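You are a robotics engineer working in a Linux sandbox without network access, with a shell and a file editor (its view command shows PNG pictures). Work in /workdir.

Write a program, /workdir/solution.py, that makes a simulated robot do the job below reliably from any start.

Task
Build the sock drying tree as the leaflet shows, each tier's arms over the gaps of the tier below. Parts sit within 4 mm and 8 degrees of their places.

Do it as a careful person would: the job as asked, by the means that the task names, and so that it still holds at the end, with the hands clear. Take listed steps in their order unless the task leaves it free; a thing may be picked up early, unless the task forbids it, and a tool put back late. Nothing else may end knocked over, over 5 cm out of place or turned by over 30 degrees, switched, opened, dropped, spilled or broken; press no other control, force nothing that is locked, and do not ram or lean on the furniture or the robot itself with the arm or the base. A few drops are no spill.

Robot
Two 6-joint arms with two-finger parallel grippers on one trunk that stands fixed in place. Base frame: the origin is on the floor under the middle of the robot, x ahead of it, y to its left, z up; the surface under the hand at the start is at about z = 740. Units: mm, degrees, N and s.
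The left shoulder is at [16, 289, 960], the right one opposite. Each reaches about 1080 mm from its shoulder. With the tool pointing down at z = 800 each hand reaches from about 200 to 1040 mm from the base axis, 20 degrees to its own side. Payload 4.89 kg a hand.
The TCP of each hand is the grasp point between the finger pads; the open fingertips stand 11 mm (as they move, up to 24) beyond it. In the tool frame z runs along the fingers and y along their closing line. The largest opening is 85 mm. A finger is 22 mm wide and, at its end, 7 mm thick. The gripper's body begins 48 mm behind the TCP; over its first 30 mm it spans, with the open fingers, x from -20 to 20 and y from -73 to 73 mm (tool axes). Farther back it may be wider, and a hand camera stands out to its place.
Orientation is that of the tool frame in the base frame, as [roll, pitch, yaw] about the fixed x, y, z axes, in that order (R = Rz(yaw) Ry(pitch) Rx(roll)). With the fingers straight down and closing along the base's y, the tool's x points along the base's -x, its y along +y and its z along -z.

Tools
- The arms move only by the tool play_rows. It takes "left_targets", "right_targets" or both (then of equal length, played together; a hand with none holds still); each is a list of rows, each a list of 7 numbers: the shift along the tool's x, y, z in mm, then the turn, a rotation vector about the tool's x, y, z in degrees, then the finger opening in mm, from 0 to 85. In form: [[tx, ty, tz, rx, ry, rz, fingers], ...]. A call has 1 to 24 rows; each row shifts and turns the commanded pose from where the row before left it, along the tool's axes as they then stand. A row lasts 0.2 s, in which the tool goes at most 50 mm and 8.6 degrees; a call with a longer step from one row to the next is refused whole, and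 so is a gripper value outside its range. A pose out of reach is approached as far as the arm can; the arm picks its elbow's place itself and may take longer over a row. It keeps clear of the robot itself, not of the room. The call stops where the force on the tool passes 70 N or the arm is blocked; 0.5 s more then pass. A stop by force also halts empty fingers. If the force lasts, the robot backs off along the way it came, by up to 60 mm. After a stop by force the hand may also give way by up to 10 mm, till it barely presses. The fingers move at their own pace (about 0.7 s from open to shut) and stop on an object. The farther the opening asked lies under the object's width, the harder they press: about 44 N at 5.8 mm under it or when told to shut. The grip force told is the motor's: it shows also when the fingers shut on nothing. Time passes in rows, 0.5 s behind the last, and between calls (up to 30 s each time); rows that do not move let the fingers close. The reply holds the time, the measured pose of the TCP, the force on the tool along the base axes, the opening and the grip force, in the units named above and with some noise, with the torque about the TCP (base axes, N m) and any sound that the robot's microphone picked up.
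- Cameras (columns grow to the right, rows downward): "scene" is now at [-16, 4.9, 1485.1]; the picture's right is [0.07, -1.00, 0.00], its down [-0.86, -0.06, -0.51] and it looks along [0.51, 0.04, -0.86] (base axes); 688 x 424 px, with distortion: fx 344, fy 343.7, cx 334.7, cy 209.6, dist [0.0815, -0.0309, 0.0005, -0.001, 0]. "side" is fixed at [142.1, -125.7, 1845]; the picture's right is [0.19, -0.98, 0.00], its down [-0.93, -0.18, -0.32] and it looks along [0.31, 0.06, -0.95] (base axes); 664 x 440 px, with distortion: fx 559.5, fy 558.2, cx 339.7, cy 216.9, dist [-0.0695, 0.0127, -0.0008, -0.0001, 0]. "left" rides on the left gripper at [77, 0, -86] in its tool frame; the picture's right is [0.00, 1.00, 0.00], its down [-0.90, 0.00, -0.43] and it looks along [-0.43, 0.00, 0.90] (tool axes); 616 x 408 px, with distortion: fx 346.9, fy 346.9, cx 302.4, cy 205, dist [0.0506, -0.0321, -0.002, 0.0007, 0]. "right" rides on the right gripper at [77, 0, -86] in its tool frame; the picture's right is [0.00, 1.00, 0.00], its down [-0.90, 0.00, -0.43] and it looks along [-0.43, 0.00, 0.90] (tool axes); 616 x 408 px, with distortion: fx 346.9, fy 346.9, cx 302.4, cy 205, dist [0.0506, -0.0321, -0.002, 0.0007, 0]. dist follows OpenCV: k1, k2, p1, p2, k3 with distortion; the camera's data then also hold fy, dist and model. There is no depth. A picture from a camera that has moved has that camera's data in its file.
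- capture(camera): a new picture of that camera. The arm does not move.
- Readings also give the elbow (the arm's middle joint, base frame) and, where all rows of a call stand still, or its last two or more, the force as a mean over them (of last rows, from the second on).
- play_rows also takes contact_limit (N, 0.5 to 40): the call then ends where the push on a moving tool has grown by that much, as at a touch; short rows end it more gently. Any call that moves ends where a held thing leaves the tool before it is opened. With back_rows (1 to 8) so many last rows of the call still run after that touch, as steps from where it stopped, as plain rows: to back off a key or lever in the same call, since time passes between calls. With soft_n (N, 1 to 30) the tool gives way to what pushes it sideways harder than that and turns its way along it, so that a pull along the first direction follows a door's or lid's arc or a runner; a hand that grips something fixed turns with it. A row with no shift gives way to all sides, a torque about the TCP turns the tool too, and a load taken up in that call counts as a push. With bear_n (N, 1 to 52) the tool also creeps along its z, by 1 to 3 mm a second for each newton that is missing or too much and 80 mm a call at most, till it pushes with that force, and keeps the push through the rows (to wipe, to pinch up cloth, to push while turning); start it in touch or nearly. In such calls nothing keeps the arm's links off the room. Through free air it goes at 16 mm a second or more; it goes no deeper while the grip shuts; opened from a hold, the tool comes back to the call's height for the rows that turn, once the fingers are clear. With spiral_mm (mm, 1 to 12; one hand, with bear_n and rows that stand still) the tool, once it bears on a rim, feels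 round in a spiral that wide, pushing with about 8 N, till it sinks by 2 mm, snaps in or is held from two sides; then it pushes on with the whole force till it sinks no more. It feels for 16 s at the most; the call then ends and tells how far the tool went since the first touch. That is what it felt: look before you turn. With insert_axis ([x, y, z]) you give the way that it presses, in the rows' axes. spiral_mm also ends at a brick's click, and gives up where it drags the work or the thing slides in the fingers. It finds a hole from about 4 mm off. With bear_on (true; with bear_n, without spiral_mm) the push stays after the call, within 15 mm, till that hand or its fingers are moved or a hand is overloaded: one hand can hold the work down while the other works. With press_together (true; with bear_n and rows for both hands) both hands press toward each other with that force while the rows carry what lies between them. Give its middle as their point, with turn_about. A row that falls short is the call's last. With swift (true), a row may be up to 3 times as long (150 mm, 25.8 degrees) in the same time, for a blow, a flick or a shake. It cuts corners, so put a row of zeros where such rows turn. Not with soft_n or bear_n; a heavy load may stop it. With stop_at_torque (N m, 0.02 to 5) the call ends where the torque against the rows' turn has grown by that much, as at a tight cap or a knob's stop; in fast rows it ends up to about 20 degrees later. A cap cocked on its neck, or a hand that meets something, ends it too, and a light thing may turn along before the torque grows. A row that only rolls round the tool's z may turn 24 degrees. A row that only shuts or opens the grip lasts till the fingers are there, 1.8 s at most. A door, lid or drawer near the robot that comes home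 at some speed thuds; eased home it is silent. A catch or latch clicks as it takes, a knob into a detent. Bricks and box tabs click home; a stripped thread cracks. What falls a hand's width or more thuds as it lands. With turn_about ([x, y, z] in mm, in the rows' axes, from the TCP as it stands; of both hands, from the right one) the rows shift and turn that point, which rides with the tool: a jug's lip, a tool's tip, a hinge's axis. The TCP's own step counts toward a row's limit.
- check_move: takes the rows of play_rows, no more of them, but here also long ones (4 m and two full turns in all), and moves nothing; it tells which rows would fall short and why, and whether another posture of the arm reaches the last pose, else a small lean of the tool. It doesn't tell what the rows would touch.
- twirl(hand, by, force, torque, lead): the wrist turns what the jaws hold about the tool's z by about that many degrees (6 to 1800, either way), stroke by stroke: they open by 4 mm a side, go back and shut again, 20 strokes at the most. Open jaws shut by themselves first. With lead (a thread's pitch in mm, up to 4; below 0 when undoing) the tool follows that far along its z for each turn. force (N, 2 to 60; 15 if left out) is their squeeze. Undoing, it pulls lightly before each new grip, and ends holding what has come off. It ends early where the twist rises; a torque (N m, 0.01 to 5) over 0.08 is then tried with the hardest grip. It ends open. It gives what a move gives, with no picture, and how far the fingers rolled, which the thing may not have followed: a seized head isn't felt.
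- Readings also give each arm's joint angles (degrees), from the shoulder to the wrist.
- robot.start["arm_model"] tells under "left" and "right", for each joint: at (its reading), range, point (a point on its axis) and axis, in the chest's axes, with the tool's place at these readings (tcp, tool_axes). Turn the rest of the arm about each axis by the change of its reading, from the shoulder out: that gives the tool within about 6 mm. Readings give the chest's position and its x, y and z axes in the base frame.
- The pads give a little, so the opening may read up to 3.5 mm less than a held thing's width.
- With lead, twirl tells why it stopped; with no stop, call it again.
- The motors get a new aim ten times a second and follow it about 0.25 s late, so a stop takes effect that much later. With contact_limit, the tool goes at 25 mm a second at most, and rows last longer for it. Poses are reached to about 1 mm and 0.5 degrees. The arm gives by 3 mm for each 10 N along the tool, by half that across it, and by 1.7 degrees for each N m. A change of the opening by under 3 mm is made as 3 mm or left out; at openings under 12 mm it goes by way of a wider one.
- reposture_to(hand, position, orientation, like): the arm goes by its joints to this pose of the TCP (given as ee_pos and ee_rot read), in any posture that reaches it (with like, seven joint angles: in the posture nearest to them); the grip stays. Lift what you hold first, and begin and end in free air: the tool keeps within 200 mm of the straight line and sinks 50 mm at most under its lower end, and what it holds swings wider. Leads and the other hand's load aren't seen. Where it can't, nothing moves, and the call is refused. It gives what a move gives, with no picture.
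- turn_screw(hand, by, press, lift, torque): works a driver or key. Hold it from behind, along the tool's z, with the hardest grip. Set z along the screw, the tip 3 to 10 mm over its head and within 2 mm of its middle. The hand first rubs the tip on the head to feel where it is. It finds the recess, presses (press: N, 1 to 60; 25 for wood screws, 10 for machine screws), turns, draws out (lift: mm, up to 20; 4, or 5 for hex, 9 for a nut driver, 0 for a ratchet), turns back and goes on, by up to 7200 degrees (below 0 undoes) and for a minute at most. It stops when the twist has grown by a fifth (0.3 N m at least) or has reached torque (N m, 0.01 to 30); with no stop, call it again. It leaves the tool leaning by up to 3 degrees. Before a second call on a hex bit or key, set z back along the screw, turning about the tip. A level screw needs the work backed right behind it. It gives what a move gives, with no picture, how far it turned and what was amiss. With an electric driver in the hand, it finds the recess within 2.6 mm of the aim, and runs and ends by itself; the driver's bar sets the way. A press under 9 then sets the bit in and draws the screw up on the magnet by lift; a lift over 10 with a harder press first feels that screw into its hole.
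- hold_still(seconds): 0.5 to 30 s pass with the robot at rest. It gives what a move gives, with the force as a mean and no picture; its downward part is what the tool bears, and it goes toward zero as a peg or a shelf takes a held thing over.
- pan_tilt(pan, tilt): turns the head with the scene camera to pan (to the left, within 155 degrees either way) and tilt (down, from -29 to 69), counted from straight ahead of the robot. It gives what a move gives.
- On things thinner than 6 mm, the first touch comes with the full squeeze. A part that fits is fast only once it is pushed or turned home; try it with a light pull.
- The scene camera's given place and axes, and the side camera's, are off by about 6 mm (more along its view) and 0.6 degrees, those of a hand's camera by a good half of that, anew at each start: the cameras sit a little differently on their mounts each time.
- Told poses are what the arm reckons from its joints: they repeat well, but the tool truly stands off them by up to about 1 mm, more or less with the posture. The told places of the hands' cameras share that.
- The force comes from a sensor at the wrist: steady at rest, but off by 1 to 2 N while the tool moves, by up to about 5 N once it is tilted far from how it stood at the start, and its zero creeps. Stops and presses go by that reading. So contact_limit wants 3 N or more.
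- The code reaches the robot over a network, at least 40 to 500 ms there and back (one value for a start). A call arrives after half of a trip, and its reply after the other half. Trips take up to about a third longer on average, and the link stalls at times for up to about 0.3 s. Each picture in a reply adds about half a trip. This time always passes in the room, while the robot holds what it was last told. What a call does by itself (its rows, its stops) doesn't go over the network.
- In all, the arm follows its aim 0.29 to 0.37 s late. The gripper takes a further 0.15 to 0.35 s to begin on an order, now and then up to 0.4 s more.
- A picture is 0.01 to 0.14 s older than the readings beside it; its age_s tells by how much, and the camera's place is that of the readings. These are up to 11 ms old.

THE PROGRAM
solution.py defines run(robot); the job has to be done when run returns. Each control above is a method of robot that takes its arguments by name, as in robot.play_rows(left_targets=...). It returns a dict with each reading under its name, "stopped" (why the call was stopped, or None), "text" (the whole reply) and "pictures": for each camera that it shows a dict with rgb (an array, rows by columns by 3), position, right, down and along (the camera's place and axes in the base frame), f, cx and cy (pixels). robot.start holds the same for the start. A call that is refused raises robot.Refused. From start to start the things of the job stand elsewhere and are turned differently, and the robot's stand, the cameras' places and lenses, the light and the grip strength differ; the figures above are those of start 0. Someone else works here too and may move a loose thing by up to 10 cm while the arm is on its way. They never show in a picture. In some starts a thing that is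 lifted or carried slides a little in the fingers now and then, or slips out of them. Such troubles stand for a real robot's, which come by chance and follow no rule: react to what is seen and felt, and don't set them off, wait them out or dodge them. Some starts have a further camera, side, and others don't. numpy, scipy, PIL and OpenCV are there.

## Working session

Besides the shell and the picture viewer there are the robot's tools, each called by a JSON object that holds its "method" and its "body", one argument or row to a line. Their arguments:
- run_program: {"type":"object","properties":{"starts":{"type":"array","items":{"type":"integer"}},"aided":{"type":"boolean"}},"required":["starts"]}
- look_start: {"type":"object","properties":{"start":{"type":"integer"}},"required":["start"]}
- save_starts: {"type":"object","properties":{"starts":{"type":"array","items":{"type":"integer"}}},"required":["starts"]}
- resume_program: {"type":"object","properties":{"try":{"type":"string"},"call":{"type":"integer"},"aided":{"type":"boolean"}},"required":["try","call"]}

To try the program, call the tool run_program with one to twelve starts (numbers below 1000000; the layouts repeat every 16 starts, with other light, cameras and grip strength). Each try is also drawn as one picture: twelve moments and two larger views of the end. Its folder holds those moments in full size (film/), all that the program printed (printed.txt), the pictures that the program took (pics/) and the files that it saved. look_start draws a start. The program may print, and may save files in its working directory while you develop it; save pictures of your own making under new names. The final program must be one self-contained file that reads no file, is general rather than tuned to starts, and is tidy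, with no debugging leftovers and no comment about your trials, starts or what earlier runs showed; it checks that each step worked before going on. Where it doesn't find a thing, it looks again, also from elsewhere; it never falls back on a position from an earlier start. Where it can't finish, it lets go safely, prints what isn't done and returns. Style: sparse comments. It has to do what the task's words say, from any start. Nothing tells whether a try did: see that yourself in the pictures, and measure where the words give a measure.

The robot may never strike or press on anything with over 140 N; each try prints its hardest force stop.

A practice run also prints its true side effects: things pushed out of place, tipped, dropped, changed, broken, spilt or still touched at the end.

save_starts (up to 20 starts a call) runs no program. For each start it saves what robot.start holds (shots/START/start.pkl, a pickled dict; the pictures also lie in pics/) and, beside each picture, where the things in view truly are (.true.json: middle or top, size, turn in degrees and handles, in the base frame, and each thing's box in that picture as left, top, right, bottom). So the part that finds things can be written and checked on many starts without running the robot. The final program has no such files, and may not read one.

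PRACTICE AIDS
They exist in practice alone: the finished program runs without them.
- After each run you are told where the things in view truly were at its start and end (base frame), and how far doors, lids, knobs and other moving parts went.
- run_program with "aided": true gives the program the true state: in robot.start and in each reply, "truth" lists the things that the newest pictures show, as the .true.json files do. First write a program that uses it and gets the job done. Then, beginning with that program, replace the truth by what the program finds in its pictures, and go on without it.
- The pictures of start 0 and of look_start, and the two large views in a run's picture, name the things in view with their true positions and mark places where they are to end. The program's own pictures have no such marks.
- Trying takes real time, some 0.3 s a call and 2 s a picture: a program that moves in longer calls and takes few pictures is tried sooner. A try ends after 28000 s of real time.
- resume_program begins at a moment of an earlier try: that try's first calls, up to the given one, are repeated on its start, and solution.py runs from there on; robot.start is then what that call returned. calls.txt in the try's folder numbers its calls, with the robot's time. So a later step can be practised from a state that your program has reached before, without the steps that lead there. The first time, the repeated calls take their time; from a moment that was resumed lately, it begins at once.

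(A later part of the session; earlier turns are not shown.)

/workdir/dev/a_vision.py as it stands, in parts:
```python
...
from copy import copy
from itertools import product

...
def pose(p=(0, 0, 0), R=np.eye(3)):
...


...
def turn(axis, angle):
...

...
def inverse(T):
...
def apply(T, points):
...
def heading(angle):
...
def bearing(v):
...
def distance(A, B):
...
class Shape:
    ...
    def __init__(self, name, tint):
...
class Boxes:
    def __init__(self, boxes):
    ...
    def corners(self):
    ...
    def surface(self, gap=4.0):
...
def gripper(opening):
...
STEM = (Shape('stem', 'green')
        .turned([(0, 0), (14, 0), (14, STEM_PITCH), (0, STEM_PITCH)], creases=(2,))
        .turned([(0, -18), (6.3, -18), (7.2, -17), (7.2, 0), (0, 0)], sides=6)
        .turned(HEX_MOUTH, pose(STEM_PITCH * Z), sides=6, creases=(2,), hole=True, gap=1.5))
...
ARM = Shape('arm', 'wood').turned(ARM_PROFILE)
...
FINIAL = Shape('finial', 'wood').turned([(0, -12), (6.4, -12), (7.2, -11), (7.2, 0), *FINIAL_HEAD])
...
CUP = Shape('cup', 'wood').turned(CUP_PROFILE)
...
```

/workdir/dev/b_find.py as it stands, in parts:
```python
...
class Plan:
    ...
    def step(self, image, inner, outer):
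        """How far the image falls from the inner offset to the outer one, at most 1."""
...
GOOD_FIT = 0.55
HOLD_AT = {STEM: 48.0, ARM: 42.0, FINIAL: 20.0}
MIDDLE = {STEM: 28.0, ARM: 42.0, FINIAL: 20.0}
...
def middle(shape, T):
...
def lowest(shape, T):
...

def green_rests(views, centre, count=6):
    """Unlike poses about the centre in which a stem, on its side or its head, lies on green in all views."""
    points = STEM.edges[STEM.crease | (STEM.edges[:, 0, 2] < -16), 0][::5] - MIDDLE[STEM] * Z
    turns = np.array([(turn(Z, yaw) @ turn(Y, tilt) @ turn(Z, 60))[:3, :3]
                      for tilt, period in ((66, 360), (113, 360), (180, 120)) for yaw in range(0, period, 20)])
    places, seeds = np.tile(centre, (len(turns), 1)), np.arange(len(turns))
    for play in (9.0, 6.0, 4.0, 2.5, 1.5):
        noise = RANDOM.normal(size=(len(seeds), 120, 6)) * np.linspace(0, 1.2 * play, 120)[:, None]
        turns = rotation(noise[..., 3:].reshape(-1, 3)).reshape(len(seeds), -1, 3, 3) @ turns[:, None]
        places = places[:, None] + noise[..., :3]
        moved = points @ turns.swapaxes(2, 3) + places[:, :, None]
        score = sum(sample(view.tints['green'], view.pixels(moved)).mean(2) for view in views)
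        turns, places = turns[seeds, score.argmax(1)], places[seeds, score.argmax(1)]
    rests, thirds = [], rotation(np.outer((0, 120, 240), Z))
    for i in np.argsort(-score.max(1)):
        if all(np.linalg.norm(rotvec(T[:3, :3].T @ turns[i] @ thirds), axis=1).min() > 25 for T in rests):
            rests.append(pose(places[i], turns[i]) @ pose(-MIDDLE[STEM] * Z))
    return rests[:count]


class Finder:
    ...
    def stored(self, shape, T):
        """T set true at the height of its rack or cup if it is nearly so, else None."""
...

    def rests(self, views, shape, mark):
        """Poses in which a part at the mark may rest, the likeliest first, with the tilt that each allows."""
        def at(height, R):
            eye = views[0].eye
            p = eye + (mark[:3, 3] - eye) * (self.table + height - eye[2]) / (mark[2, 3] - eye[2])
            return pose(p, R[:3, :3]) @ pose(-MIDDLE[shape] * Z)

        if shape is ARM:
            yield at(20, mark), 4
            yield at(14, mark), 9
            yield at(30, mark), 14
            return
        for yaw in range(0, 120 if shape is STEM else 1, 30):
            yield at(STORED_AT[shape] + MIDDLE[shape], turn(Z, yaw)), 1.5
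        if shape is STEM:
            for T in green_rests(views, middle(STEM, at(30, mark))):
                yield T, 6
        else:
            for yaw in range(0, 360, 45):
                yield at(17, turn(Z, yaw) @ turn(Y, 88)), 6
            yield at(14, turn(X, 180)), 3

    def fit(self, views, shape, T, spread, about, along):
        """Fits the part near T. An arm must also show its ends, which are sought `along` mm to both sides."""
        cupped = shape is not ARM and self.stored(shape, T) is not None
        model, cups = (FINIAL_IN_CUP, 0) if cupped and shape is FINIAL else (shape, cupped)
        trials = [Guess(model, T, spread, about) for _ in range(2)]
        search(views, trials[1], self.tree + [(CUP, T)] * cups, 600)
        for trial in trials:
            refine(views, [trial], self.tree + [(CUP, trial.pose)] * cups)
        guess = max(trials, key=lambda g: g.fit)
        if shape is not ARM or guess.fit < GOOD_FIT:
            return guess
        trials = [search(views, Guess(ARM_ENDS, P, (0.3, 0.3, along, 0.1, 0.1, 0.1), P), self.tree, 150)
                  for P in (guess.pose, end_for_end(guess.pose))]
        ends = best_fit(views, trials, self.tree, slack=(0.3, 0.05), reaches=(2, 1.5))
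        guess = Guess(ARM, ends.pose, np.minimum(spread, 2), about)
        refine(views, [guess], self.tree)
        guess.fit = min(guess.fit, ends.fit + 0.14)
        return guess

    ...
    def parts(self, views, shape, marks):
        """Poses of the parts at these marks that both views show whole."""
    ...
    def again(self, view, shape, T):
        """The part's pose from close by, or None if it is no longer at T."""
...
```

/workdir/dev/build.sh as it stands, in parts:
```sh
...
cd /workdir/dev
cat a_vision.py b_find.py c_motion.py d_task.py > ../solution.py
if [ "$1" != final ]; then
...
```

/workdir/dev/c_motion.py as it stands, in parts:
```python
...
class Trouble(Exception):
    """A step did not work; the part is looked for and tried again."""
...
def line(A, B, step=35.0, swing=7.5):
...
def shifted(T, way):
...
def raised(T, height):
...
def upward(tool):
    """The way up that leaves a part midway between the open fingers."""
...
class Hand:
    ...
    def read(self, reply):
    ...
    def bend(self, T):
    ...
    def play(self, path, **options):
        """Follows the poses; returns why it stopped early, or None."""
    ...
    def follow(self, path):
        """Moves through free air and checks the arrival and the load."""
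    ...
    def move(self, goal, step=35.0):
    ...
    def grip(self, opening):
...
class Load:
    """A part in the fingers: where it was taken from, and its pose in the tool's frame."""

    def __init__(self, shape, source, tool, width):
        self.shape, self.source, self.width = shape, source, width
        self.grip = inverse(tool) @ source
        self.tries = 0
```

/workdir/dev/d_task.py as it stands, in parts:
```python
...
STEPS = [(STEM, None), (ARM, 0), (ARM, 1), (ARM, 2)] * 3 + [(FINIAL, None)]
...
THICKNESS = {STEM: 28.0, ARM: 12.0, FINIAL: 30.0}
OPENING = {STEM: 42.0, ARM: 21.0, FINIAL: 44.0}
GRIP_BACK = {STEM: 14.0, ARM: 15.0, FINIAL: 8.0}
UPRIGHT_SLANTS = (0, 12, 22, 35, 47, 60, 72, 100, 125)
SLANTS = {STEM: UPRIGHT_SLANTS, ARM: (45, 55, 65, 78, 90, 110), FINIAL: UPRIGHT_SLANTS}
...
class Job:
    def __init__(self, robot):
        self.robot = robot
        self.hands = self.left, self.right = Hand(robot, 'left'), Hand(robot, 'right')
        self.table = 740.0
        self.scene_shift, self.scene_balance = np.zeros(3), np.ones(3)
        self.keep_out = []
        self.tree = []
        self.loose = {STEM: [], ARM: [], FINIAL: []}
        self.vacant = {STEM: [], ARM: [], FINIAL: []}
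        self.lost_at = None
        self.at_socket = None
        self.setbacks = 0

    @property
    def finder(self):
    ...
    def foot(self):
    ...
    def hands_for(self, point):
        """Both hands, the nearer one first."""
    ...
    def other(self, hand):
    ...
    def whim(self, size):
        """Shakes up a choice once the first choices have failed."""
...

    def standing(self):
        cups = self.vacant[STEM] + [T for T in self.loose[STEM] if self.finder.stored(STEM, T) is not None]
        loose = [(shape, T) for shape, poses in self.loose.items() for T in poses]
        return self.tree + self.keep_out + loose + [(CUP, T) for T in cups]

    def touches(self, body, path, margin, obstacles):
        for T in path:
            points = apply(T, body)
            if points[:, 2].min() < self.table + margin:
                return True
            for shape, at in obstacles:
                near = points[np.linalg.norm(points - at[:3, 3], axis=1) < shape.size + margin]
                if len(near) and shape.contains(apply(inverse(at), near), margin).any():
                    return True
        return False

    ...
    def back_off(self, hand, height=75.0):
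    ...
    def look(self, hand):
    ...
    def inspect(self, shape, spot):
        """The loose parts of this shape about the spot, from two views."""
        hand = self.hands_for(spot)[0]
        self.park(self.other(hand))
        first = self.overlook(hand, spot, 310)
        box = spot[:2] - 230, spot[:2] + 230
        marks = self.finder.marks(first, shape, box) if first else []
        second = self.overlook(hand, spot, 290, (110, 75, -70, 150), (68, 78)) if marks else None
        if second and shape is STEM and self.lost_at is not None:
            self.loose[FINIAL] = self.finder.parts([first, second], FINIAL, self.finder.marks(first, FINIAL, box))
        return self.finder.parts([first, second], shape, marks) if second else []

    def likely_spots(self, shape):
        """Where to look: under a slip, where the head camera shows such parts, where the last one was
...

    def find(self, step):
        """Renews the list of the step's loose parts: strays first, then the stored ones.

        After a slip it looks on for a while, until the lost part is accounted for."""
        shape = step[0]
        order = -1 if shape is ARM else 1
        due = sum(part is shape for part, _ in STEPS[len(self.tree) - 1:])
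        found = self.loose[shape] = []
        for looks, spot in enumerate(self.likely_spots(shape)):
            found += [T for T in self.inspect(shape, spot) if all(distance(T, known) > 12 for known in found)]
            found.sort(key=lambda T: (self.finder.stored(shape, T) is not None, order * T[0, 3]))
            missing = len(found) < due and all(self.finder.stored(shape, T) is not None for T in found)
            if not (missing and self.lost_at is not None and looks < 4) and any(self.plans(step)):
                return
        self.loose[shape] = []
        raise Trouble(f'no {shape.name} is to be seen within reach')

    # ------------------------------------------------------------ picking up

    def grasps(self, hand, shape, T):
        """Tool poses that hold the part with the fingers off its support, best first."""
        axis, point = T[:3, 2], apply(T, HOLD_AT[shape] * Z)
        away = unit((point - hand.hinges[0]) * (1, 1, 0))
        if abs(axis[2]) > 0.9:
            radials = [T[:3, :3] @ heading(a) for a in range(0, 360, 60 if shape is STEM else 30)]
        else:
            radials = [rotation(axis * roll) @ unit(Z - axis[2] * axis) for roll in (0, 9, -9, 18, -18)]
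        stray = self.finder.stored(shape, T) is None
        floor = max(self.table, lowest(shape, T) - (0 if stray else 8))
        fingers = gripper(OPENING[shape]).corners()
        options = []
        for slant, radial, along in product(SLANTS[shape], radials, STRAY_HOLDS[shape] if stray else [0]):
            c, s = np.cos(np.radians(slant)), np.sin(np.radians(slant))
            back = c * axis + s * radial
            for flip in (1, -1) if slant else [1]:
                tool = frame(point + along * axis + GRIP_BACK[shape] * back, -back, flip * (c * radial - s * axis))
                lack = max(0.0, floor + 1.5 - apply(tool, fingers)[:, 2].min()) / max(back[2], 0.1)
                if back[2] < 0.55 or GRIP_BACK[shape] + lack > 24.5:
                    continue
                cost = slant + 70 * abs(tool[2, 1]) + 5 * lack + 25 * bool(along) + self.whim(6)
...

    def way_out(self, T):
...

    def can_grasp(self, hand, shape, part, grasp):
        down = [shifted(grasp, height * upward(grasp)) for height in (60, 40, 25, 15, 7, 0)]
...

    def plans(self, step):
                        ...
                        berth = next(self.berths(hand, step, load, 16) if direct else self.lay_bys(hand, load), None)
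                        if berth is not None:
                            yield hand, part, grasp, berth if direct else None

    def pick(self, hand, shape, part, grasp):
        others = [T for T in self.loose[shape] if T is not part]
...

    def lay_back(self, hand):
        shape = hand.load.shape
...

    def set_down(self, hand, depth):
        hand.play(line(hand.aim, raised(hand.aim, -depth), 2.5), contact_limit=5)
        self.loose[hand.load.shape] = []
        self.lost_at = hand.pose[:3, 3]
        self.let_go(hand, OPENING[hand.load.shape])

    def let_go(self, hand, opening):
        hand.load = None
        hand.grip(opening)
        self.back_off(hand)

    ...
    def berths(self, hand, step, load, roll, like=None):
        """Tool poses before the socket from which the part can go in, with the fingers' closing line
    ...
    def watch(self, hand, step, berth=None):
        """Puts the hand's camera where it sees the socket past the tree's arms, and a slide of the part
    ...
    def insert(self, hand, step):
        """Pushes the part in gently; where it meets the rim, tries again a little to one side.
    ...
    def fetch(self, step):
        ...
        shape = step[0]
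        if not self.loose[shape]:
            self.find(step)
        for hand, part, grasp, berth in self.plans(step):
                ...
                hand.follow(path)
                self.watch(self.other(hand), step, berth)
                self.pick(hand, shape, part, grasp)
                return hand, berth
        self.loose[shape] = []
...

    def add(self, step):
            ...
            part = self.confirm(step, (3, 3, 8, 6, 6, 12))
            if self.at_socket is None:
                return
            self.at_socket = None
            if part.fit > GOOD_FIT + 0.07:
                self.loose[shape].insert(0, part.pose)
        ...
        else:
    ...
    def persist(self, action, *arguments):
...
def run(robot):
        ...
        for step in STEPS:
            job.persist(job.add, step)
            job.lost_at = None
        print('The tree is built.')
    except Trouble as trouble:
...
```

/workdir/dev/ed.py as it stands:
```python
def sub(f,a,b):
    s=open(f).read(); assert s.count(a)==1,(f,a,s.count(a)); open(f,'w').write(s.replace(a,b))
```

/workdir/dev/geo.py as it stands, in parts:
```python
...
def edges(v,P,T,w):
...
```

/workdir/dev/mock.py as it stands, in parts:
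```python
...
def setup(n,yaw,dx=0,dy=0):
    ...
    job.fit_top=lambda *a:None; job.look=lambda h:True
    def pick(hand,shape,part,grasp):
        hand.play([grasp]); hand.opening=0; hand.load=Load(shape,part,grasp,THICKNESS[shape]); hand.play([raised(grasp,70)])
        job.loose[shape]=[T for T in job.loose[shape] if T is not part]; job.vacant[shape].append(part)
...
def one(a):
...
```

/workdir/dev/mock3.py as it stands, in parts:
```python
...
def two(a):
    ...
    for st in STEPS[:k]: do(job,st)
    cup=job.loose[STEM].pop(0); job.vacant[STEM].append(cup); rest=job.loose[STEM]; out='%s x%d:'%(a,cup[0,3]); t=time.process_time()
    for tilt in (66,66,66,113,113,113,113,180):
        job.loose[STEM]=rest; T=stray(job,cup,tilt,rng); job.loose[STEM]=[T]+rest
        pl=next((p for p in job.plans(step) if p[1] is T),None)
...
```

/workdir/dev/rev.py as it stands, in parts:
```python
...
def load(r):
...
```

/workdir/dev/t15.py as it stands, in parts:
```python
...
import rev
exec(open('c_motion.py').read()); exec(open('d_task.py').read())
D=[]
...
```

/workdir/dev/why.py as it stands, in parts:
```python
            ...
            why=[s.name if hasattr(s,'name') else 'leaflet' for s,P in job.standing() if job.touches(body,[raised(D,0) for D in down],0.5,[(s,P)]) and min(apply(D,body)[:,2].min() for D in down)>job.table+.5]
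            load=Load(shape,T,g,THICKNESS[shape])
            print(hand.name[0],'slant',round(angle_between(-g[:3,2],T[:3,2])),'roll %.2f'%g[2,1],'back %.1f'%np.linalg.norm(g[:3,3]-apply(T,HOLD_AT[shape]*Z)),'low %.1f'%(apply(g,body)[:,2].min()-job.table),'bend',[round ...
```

View /tmp/v.png

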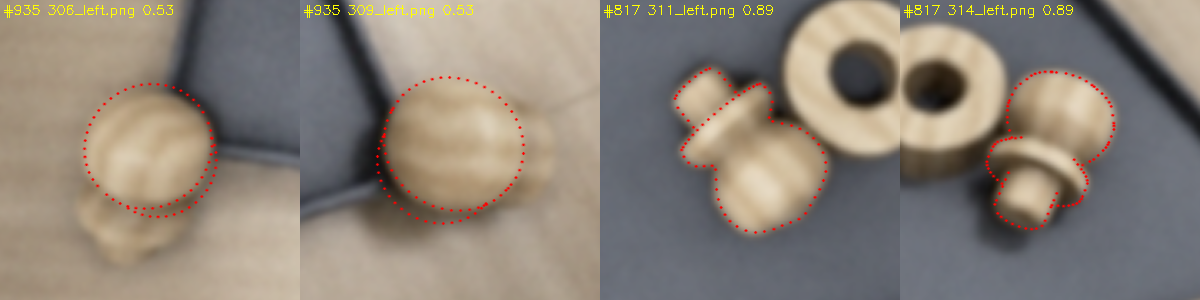

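```bash
cd /workdir/dev
python3 - <<'EOF'
from ed import sub
f='d_task.py'
s=open(f).read()
def between(start,end,new):
    global s
    a=s.index(start); b=s.index(end,a); s=s[:a]+new+s[b:]

between('    def standing(self):','    def touches(','''    def cups(self):
        return self.vacant[STEM] + [T for T in self.loose[STEM] if not self.finder.astray(STEM, T)]

    def standing(self, without=None):
        loose = [(shape, T) for shape, poses in self.loose.items() for T in poses if T is not without]
        return self.tree + self.keep_out + loose + [(CUP, T) for T in self.cups()]

''')
between('    def find(self, step):','    # ------------------------------------------------------------ picking up','''    def rank(self, shape, T):
        """Strays that cover stored arms or that the tree will overgrow go first, other strays last."""
        urgent = shape is ARM or np.linalg.norm((T[:3, 3] - self.foot)[:2]) < 190
        return self.finder.astray(shape, T) * (-1 if urgent else 1), T[0, 3] * (-1 if shape is ARM else 1)

    def find(self, step):
        """Adds to the list of the step's loose parts. After a loss it looks on a while for the lost one."""
        shape = step[0]
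        due = sum(part is shape for part, _ in STEPS[len(self.tree) - 1:])
        for looks, spot in enumerate(self.likely_spots(shape)):
            seen = self.inspect(shape, spot)
            kept = [T for T in self.loose[shape]
                    if all(np.linalg.norm(middle(shape, T) - middle(shape, new)) > 22 for new in seen)]
            self.loose[shape] = sorted(seen + kept, key=lambda T: self.rank(shape, T))
            complete = len(self.loose[shape]) >= due
            settled = complete or self.lost_at is None or looks > 3 or any(self.finder.astray(shape, T) for T in seen)
            if settled and any(self.plans(step)):
                self.lost_at = None
                return
            if complete:
                break
        self.loose[shape] = []
        raise Trouble(f'no {shape.name} is to be seen within reach')

''')
between('    def can_grasp(self','    def lay_back(self','''    def holds(self, shape, part, obstacles):
        """The hands and grasps that get at the part."""
        body = gripper(OPENING[shape]).surface(3)
        for hand in self.hands_for(part[:3, 3])[:2 if abs(part[1, 3] - self.foot[1]) < 150 else 1]:
            for grasp in self.grasps(hand, shape, part):
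                down = [shifted(grasp, height * upward(grasp)) for height in (60, 40, 25, 15, 7, 0)]
                if (not self.touches(body, down[::-1], 0.5, [(shape, part)] + obstacles)
                        and all(hand.bend(T) < 157 for T in (grasp, down[0], raised(grasp, 120), raised(grasp, 180)))):
                    yield hand, grasp

    def direct_plans(self, step, part, obstacles):
        for hand, grasp in self.holds(step[0], part, obstacles):
            berth = next(self.berths(hand, step, Load(step, part, grasp), 16), None)
            if berth is not None:
                yield hand, part, grasp, berth

    def regrip_plans(self, step, part, obstacles):
        holds = self.holds(step[0], part, obstacles) if self.finder.astray(step[0], part) else []
        for hand, grasp in sorted(holds, key=lambda hold: hold[1][2, 2].round(1))[:8]:
            if next(self.lay_bys(hand, Load(step, part, grasp)), None) is not None:
                yield hand, part, grasp, None

    def plans(self, step):
        """Hand, part, grasp and the tool pose before the socket, or None if the grasp only serves to lay
        a stray part down afresh. Those come last, unless the hand has just met something."""
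        for planner in [self.direct_plans, self.regrip_plans][::-1 if self.bumped else 1]:
            for part in list(self.loose[step[0]]):
                yield from planner(step, part, self.standing(part))

    def pick(self, hand, step, part, grasp):
        shape = step[0]
        self.loose[shape] = [T for T in self.loose[shape] if T is not part]
        self.lost_at = middle(shape, part)
        seen = self.finder.again(self.look(hand), shape, part)
        if seen is None:
            if not self.finder.astray(shape, part):
                self.loose[shape], self.vacant[shape] = [], []
            raise Trouble(f'the {shape.name} is not where it was')
        grasp = seen @ inverse(part) @ grasp
        way = upward(grasp)
        hand.move(shifted(grasp, 60 * way), 15)
        if hand.play(line(hand.aim, grasp, 3.5) + [grasp], contact_limit=8):
            tips = apply(hand.pose, gripper(hand.opening).corners())[:, 2].min()
            if tips > apply(seen, HOLD_AT[shape] * Z)[2] - 3.5:
                self.bumped = not self.bumped
                self.back_off(hand, 50)
                raise Trouble(f'the hand met something beside the {shape.name}')
            hand.play([shifted(hand.aim, way)] * 2)
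        hand.grip(0.0)
        if abs(hand.width - THICKNESS[shape]) > 3.5:
            hand.grip(OPENING[shape])
            self.back_off(hand, 50)
            raise Trouble(f'the fingers missed the {shape.name}')
        hand.load = Load(step, seen, hand.pose, hand.width)
        self.lost_at, self.bumped = None, False
        if not self.finder.astray(shape, seen):
            self.vacant[shape] = [T for T in self.vacant[shape] if distance(T, seen) > 12] + [seen]
        out = shifted(hand.aim, 26 * self.way_out(seen))
        hand.follow(line(hand.aim, out, 6) + line(out, raised(out, 44), 20))

    def clear_places(self, load):
        """Places amid the stems' cups where a lying part would be free and easy to take."""
        shape, source = load.shape, load.source
        if shape is ARM or len(self.cups()) < 2:
            return
        others, centre = self.standing(source), middle(shape, source)
        amid = np.mean(self.cups(), 0)[:3, 3]
        amid[2] = centre[2] + self.table + 4 - lowest(shape, source)
        for aside, pointing in product((0, -30, -55), (0, 45, 90, -45)):
            yaw = pointing - bearing(source[:3, 2]) + self.whim(5)
            place = pose(amid + aside * Y) @ turn(Z, yaw) @ pose(-centre) @ source
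            if (not self.touches(shape.edges[::5, 0], [raised(place, 8)], 8, others)
                    and any(self.direct_plans(load.step, place, others))):
                yield place

    def lay_bys(self, hand, load):
        """Tool poses just over a place to put the part down, best an emptied one of its rack or cups."""
        shape, release = load.shape, inverse(load.grip)
        body = gripper(OPENING[shape]).surface(3)
        tools = [T @ turn(Z, a) @ release for T in self.vacant[shape][::-1] for a in range(0, 360, 10)
                 if all(distance(T, other) > 12 for other in self.loose[shape])]
        tools = sorted((T for T in tools if T[2, 2] < -0.5 and abs(T[2, 1]) < 0.3), key=lambda T: abs(T[2, 1]).round(1))
        for tool in chain(tools, (T @ release for T in self.clear_places(load))):
            over = raised(tool, 30)
            if (max(hand.bend(tool), hand.bend(over)) < 157
                    and not self.touches(body, [tool], 1, self.standing(load.source))):
                yield over

''')
open(f,'w').write(s)
sub(f,"""        self.loose[hand.load.shape] = []
        self.lost_at = hand.pose[:3, 3]
        self.let_go(""","""        self.lost_at = hand.pose[:3, 3]
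        self.let_go(""")
sub(f,"""                self.loose[hand.load.shape] = []
                hand.load = None
""","""                hand.load = None
""")
sub(f,"        if not self.loose[shape]:\n            self.find(step)","        if self.lost_at is not None or not self.loose[shape]:\n            self.find(step)")
sub(f,"""                self.watch(self.other(hand), step, berth)
                self.pick(hand, shape, part, grasp)
""","""                if berth is not None:
                    self.watch(self.other(hand), step, berth)
                self.pick(hand, step, part, grasp)
""")
sub(f,"""            self.at_socket = None
            if part.fit > GOOD_FIT + 0.07:
                self.loose[shape].insert(0, part.pose)
""","""            self.at_socket, self.lost_at = None, self.at_socket[:3, 3]
            if part.fit > GOOD_FIT + 0.07:
                self.loose[shape].insert(0, part.pose)
                self.lost_at = None
""")
sub(f,"""            job.persist(job.add, step)
            job.lost_at = None
""","""            job.persist(job.add, step)
""")
sub(f,"""            if self.at_socket is None:
                return
""","""            if self.at_socket is None:
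                self.lost_at = None
                return
""")
sub(f,"        self.at_socket = None\n        self.setbacks = 0\n","        self.at_socket = None\n        self.bumped = False\n        self.setbacks = 0\n")
sub(f,"if second and shape is STEM and self.lost_at is not None:","if second and shape is STEM and self.lost_at is not None and not self.loose[FINIAL]:")
sub(f,"stray = self.finder.stored(shape, T) is None\n","stray = self.finder.astray(shape, T)\n")
sub(f,"72, 100, 125)","72, 100, 122, 145)")
sub('c_motion.py','''    def __init__(self, shape, source, tool, width):
        self.shape, self.source, self.width = shape, source, width
''','''    def __init__(self, step, source, tool, width=0.0):
        self.step, self.shape, self.source, self.width = step, step[0], source, width
''')
sub('a_vision.py',"from itertools import product","from itertools import chain, product")
g='b_find.py'
sub(g,'''    def rests(self, views''','''    def astray(self, shape, T):
        return self.stored(shape, T) is None

    def rests(self, views''')
sub(g,"cupped = shape is not ARM and self.stored(shape, T) is not None","cupped = shape is not ARM and not self.astray(shape, T)")
sub(g,'''            for T in green_rests(views, middle(STEM, at(30, mark))):
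                yield T, 6
        else:
            for yaw in range(0, 360, 45):
                yield at(17, turn(Z, yaw) @ turn(Y, 88)), 6
            yield at(14, turn(X, 180)), 3
''','''            lying = [at(28, turn(Z, yaw) @ turn(Y, tilt) @ turn(Z, 60)) for tilt in (66, 113) for yaw in range(0, 360, 20)]
            perched = [at(62, turn(heading(yaw), 18) @ turn(Z, roll)) for yaw in range(0, 360, 90) for roll in (0, 40, 80)]
            for T in green_rests(views, lying + perched):
                yield T, 6
        else:
            for (height, tilt), yaw in product(((17, 88), (26, 52)), range(0, 360, 45)):
                yield at(height, turn(Z, yaw) @ turn(Y, tilt)), 6
''')
s=open(g).read()
between('def green_rests','    for play in (9.0','''def green_rests(views, starts, count=8):
    """Unlike poses near these in which a stem lies on green in all views, best first."""
    points = STEM.edges[STEM.crease | (STEM.edges[:, 0, 2] < -16), 0][::5] - MIDDLE[STEM] * Z
    turns, places = np.array(starts)[:, :3, :3], np.array([middle(STEM, T) for T in starts])
    seeds = np.arange(len(starts))
''')
open(g,'w').write(s)
sub('mock.py',"""    def pick(hand,shape,part,grasp):
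        hand.play([grasp]); hand.opening=0; hand.load=Load(shape,part""","""    def pick(hand,step,part,grasp):
        shape=step[0]; hand.play([grasp]); hand.opening=0; hand.load=Load(step,part""")
sub('why.py',"Load(shape,T,g,THICKNESS[shape])","Load(step,T,g)")
EOF
sed -i 's/cup=job.loose\[STEM\].pop(0);/cup=job.loose[STEM].pop(0); job.vacant[STEM]=job.vacant[STEM][::-1] if 0 else job.vacant[STEM];/; s/T=stray(job,cup,tilt,rng)/T=stray(job,job.vacant[STEM][rng.integers(len(job.vacant[STEM]))],tilt,rng)/; s/(66,66,66,113,113,113,113,180)/(66,66,85,85,113,113,113,113)/' mock3.py
python3 mock.py "[(0,0,0,0),(5,20,0,0)]"; timeout 500 python3 mock3.py "[(n,8) for n in range(16)]"
```

```text
(0, 0, 0, 0) x413 gap 260  cal5 cal5 0 45 45 45f 0 45 45 45 0 45 45r1 65fr2 12f cpu 12
(5, 20, 0, 0) x493 gap 237  cal5 cal5 0 45 45 45 0 45 45 45r13 0 45 45 45 0 cpu 7
(0, 8) x482: l12 LAYl100 l35 l35 LAYl122 l60 LAYl100 l60 cpu 21
(1, 8) x513: l60 l12 l60 l35 l60 l60 l60 l60 cpu 4
(2, 8) x610: l12 l22 l35 LAYl100 l60 LAYl100 l60 l60 cpu 8
(3, 8) x532: l35 l12 l60 l35 l72 l60 l72 NONE(15) cpu 4
(4, 8) x596: l12 l60 l35 l35 l60 l60 l60 l60 cpu 2
(5, 8) x530: l12 l12 l35 l35 l60 l60 l60 l60 cpu 1
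(6, 8) x528: l22 l12 l60 l35 l60 l60 l60 l60 cpu 3
(7, 8) x560: l12 l12 l35 l35 l60 LAYl122 l60 l60 cpu 4
(8, 8) x496: l12 l12 l35 LAYl100 l60 l60 l60 l60 cpu 7
(9, 8) x528: l12 l12 l35 l35 l60 l60 LAYl122 LAYl122 cpu 8
(10, 8) x541: l12 l47 l47 l35 NONE(129) l60 l60 l60 cpu 3
(11, 8) x659: l12 l12 l35 l35 l60 l60 LAYl100 l60 cpu 7
(12, 8) x600: l12 l12 l35 l35 LAYl100 l60 l60 l60 cpu 3
(13, 8) x593: l47 l12 l60 l35 LAYl100 l60 l60 l60 cpu 7
(14, 8) x540: l22 l47 l35 LAYl100 l72 LAYl100 l60 l60 cpu 16
(15, 8) x752: l12 l12 l35 l35 LAYl122 l60 LAYl100 l60 cpu 8
```

```bash
cd /workdir/dev; ls; wc -l a_vision.py b_find.py c_motion.py d_task.py dbg.py x_lift.py; cat build.sh
```

```text
a_vision.py
a_vision.v1
a_vision.v2
a_vision.v3
a_vision.v4
a_vision.v5
b2.py
b3.py
b_find.py
b_find.v3
b_find.v4
b_find.v5
bench.py
build.sh
c_motion.py
c_motion.v4
c_motion.v5
d_task.py
d_task.v2
d_task.v3
d_task.v4
d_task.v5
dbg.py
drops.py
e1.py
e2.py
e3.py
e4.py
e5.py
ed.py
geo.py
lib0.py
lib1.py
mkpoke.py
mock.py
mock2.py
mock3.py
rev.py
show.py
sim.py
stats.py
t1.py
t10.py
t11.py
t12.py
t13.py
t14.py
t15.py
t16.py
t2.py
t3.py
t4.py
t5.py
t6.py
t7.py
t8.py
t9.py
tools.py
why.py
x1.py
x_drop.py
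x_f1.py
x_fault.py
x_lift.py
xlib.py
  429 a_vision.py
  269 b_find.py
  176 c_motion.py
  679 d_task.py
   88 dbg.py
   23 x_lift.py
 1664 total
#!/bin/bash
# build.sh [final] [extra file]
cd /workdir/dev
cat a_vision.py b_find.py c_motion.py d_task.py > ../solution.py
if [ "$1" != final ]; then
  echo "_TRACED='prepare calibrate find_foot find inspect pick watch carry insert let_go lay_back confirm add recover locate_tree'" >> ../solution.py
  cat dbg.py $1 >> ../solution.py
fi
python3 -c "import ast;ast.parse(open('/workdir/solution.py').read())"
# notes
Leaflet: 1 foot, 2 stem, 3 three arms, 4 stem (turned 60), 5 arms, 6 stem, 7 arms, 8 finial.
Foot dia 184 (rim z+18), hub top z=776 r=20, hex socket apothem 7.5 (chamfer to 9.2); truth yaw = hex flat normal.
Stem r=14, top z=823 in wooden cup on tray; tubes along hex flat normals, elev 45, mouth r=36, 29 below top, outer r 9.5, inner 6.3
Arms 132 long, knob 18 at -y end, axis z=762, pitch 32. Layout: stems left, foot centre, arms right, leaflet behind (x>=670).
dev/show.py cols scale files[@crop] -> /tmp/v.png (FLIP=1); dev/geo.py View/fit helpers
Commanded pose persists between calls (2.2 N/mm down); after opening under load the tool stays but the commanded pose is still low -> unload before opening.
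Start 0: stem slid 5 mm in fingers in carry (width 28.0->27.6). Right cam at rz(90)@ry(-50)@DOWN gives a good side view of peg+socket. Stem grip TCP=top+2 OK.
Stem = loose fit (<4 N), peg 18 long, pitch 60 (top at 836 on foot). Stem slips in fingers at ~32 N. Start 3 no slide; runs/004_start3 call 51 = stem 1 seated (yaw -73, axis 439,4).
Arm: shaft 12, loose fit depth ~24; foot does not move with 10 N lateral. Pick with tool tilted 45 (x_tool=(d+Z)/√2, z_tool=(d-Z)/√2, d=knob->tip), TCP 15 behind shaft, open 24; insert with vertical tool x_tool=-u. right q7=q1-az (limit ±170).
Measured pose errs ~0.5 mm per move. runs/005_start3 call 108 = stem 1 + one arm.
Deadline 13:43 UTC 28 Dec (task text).
```

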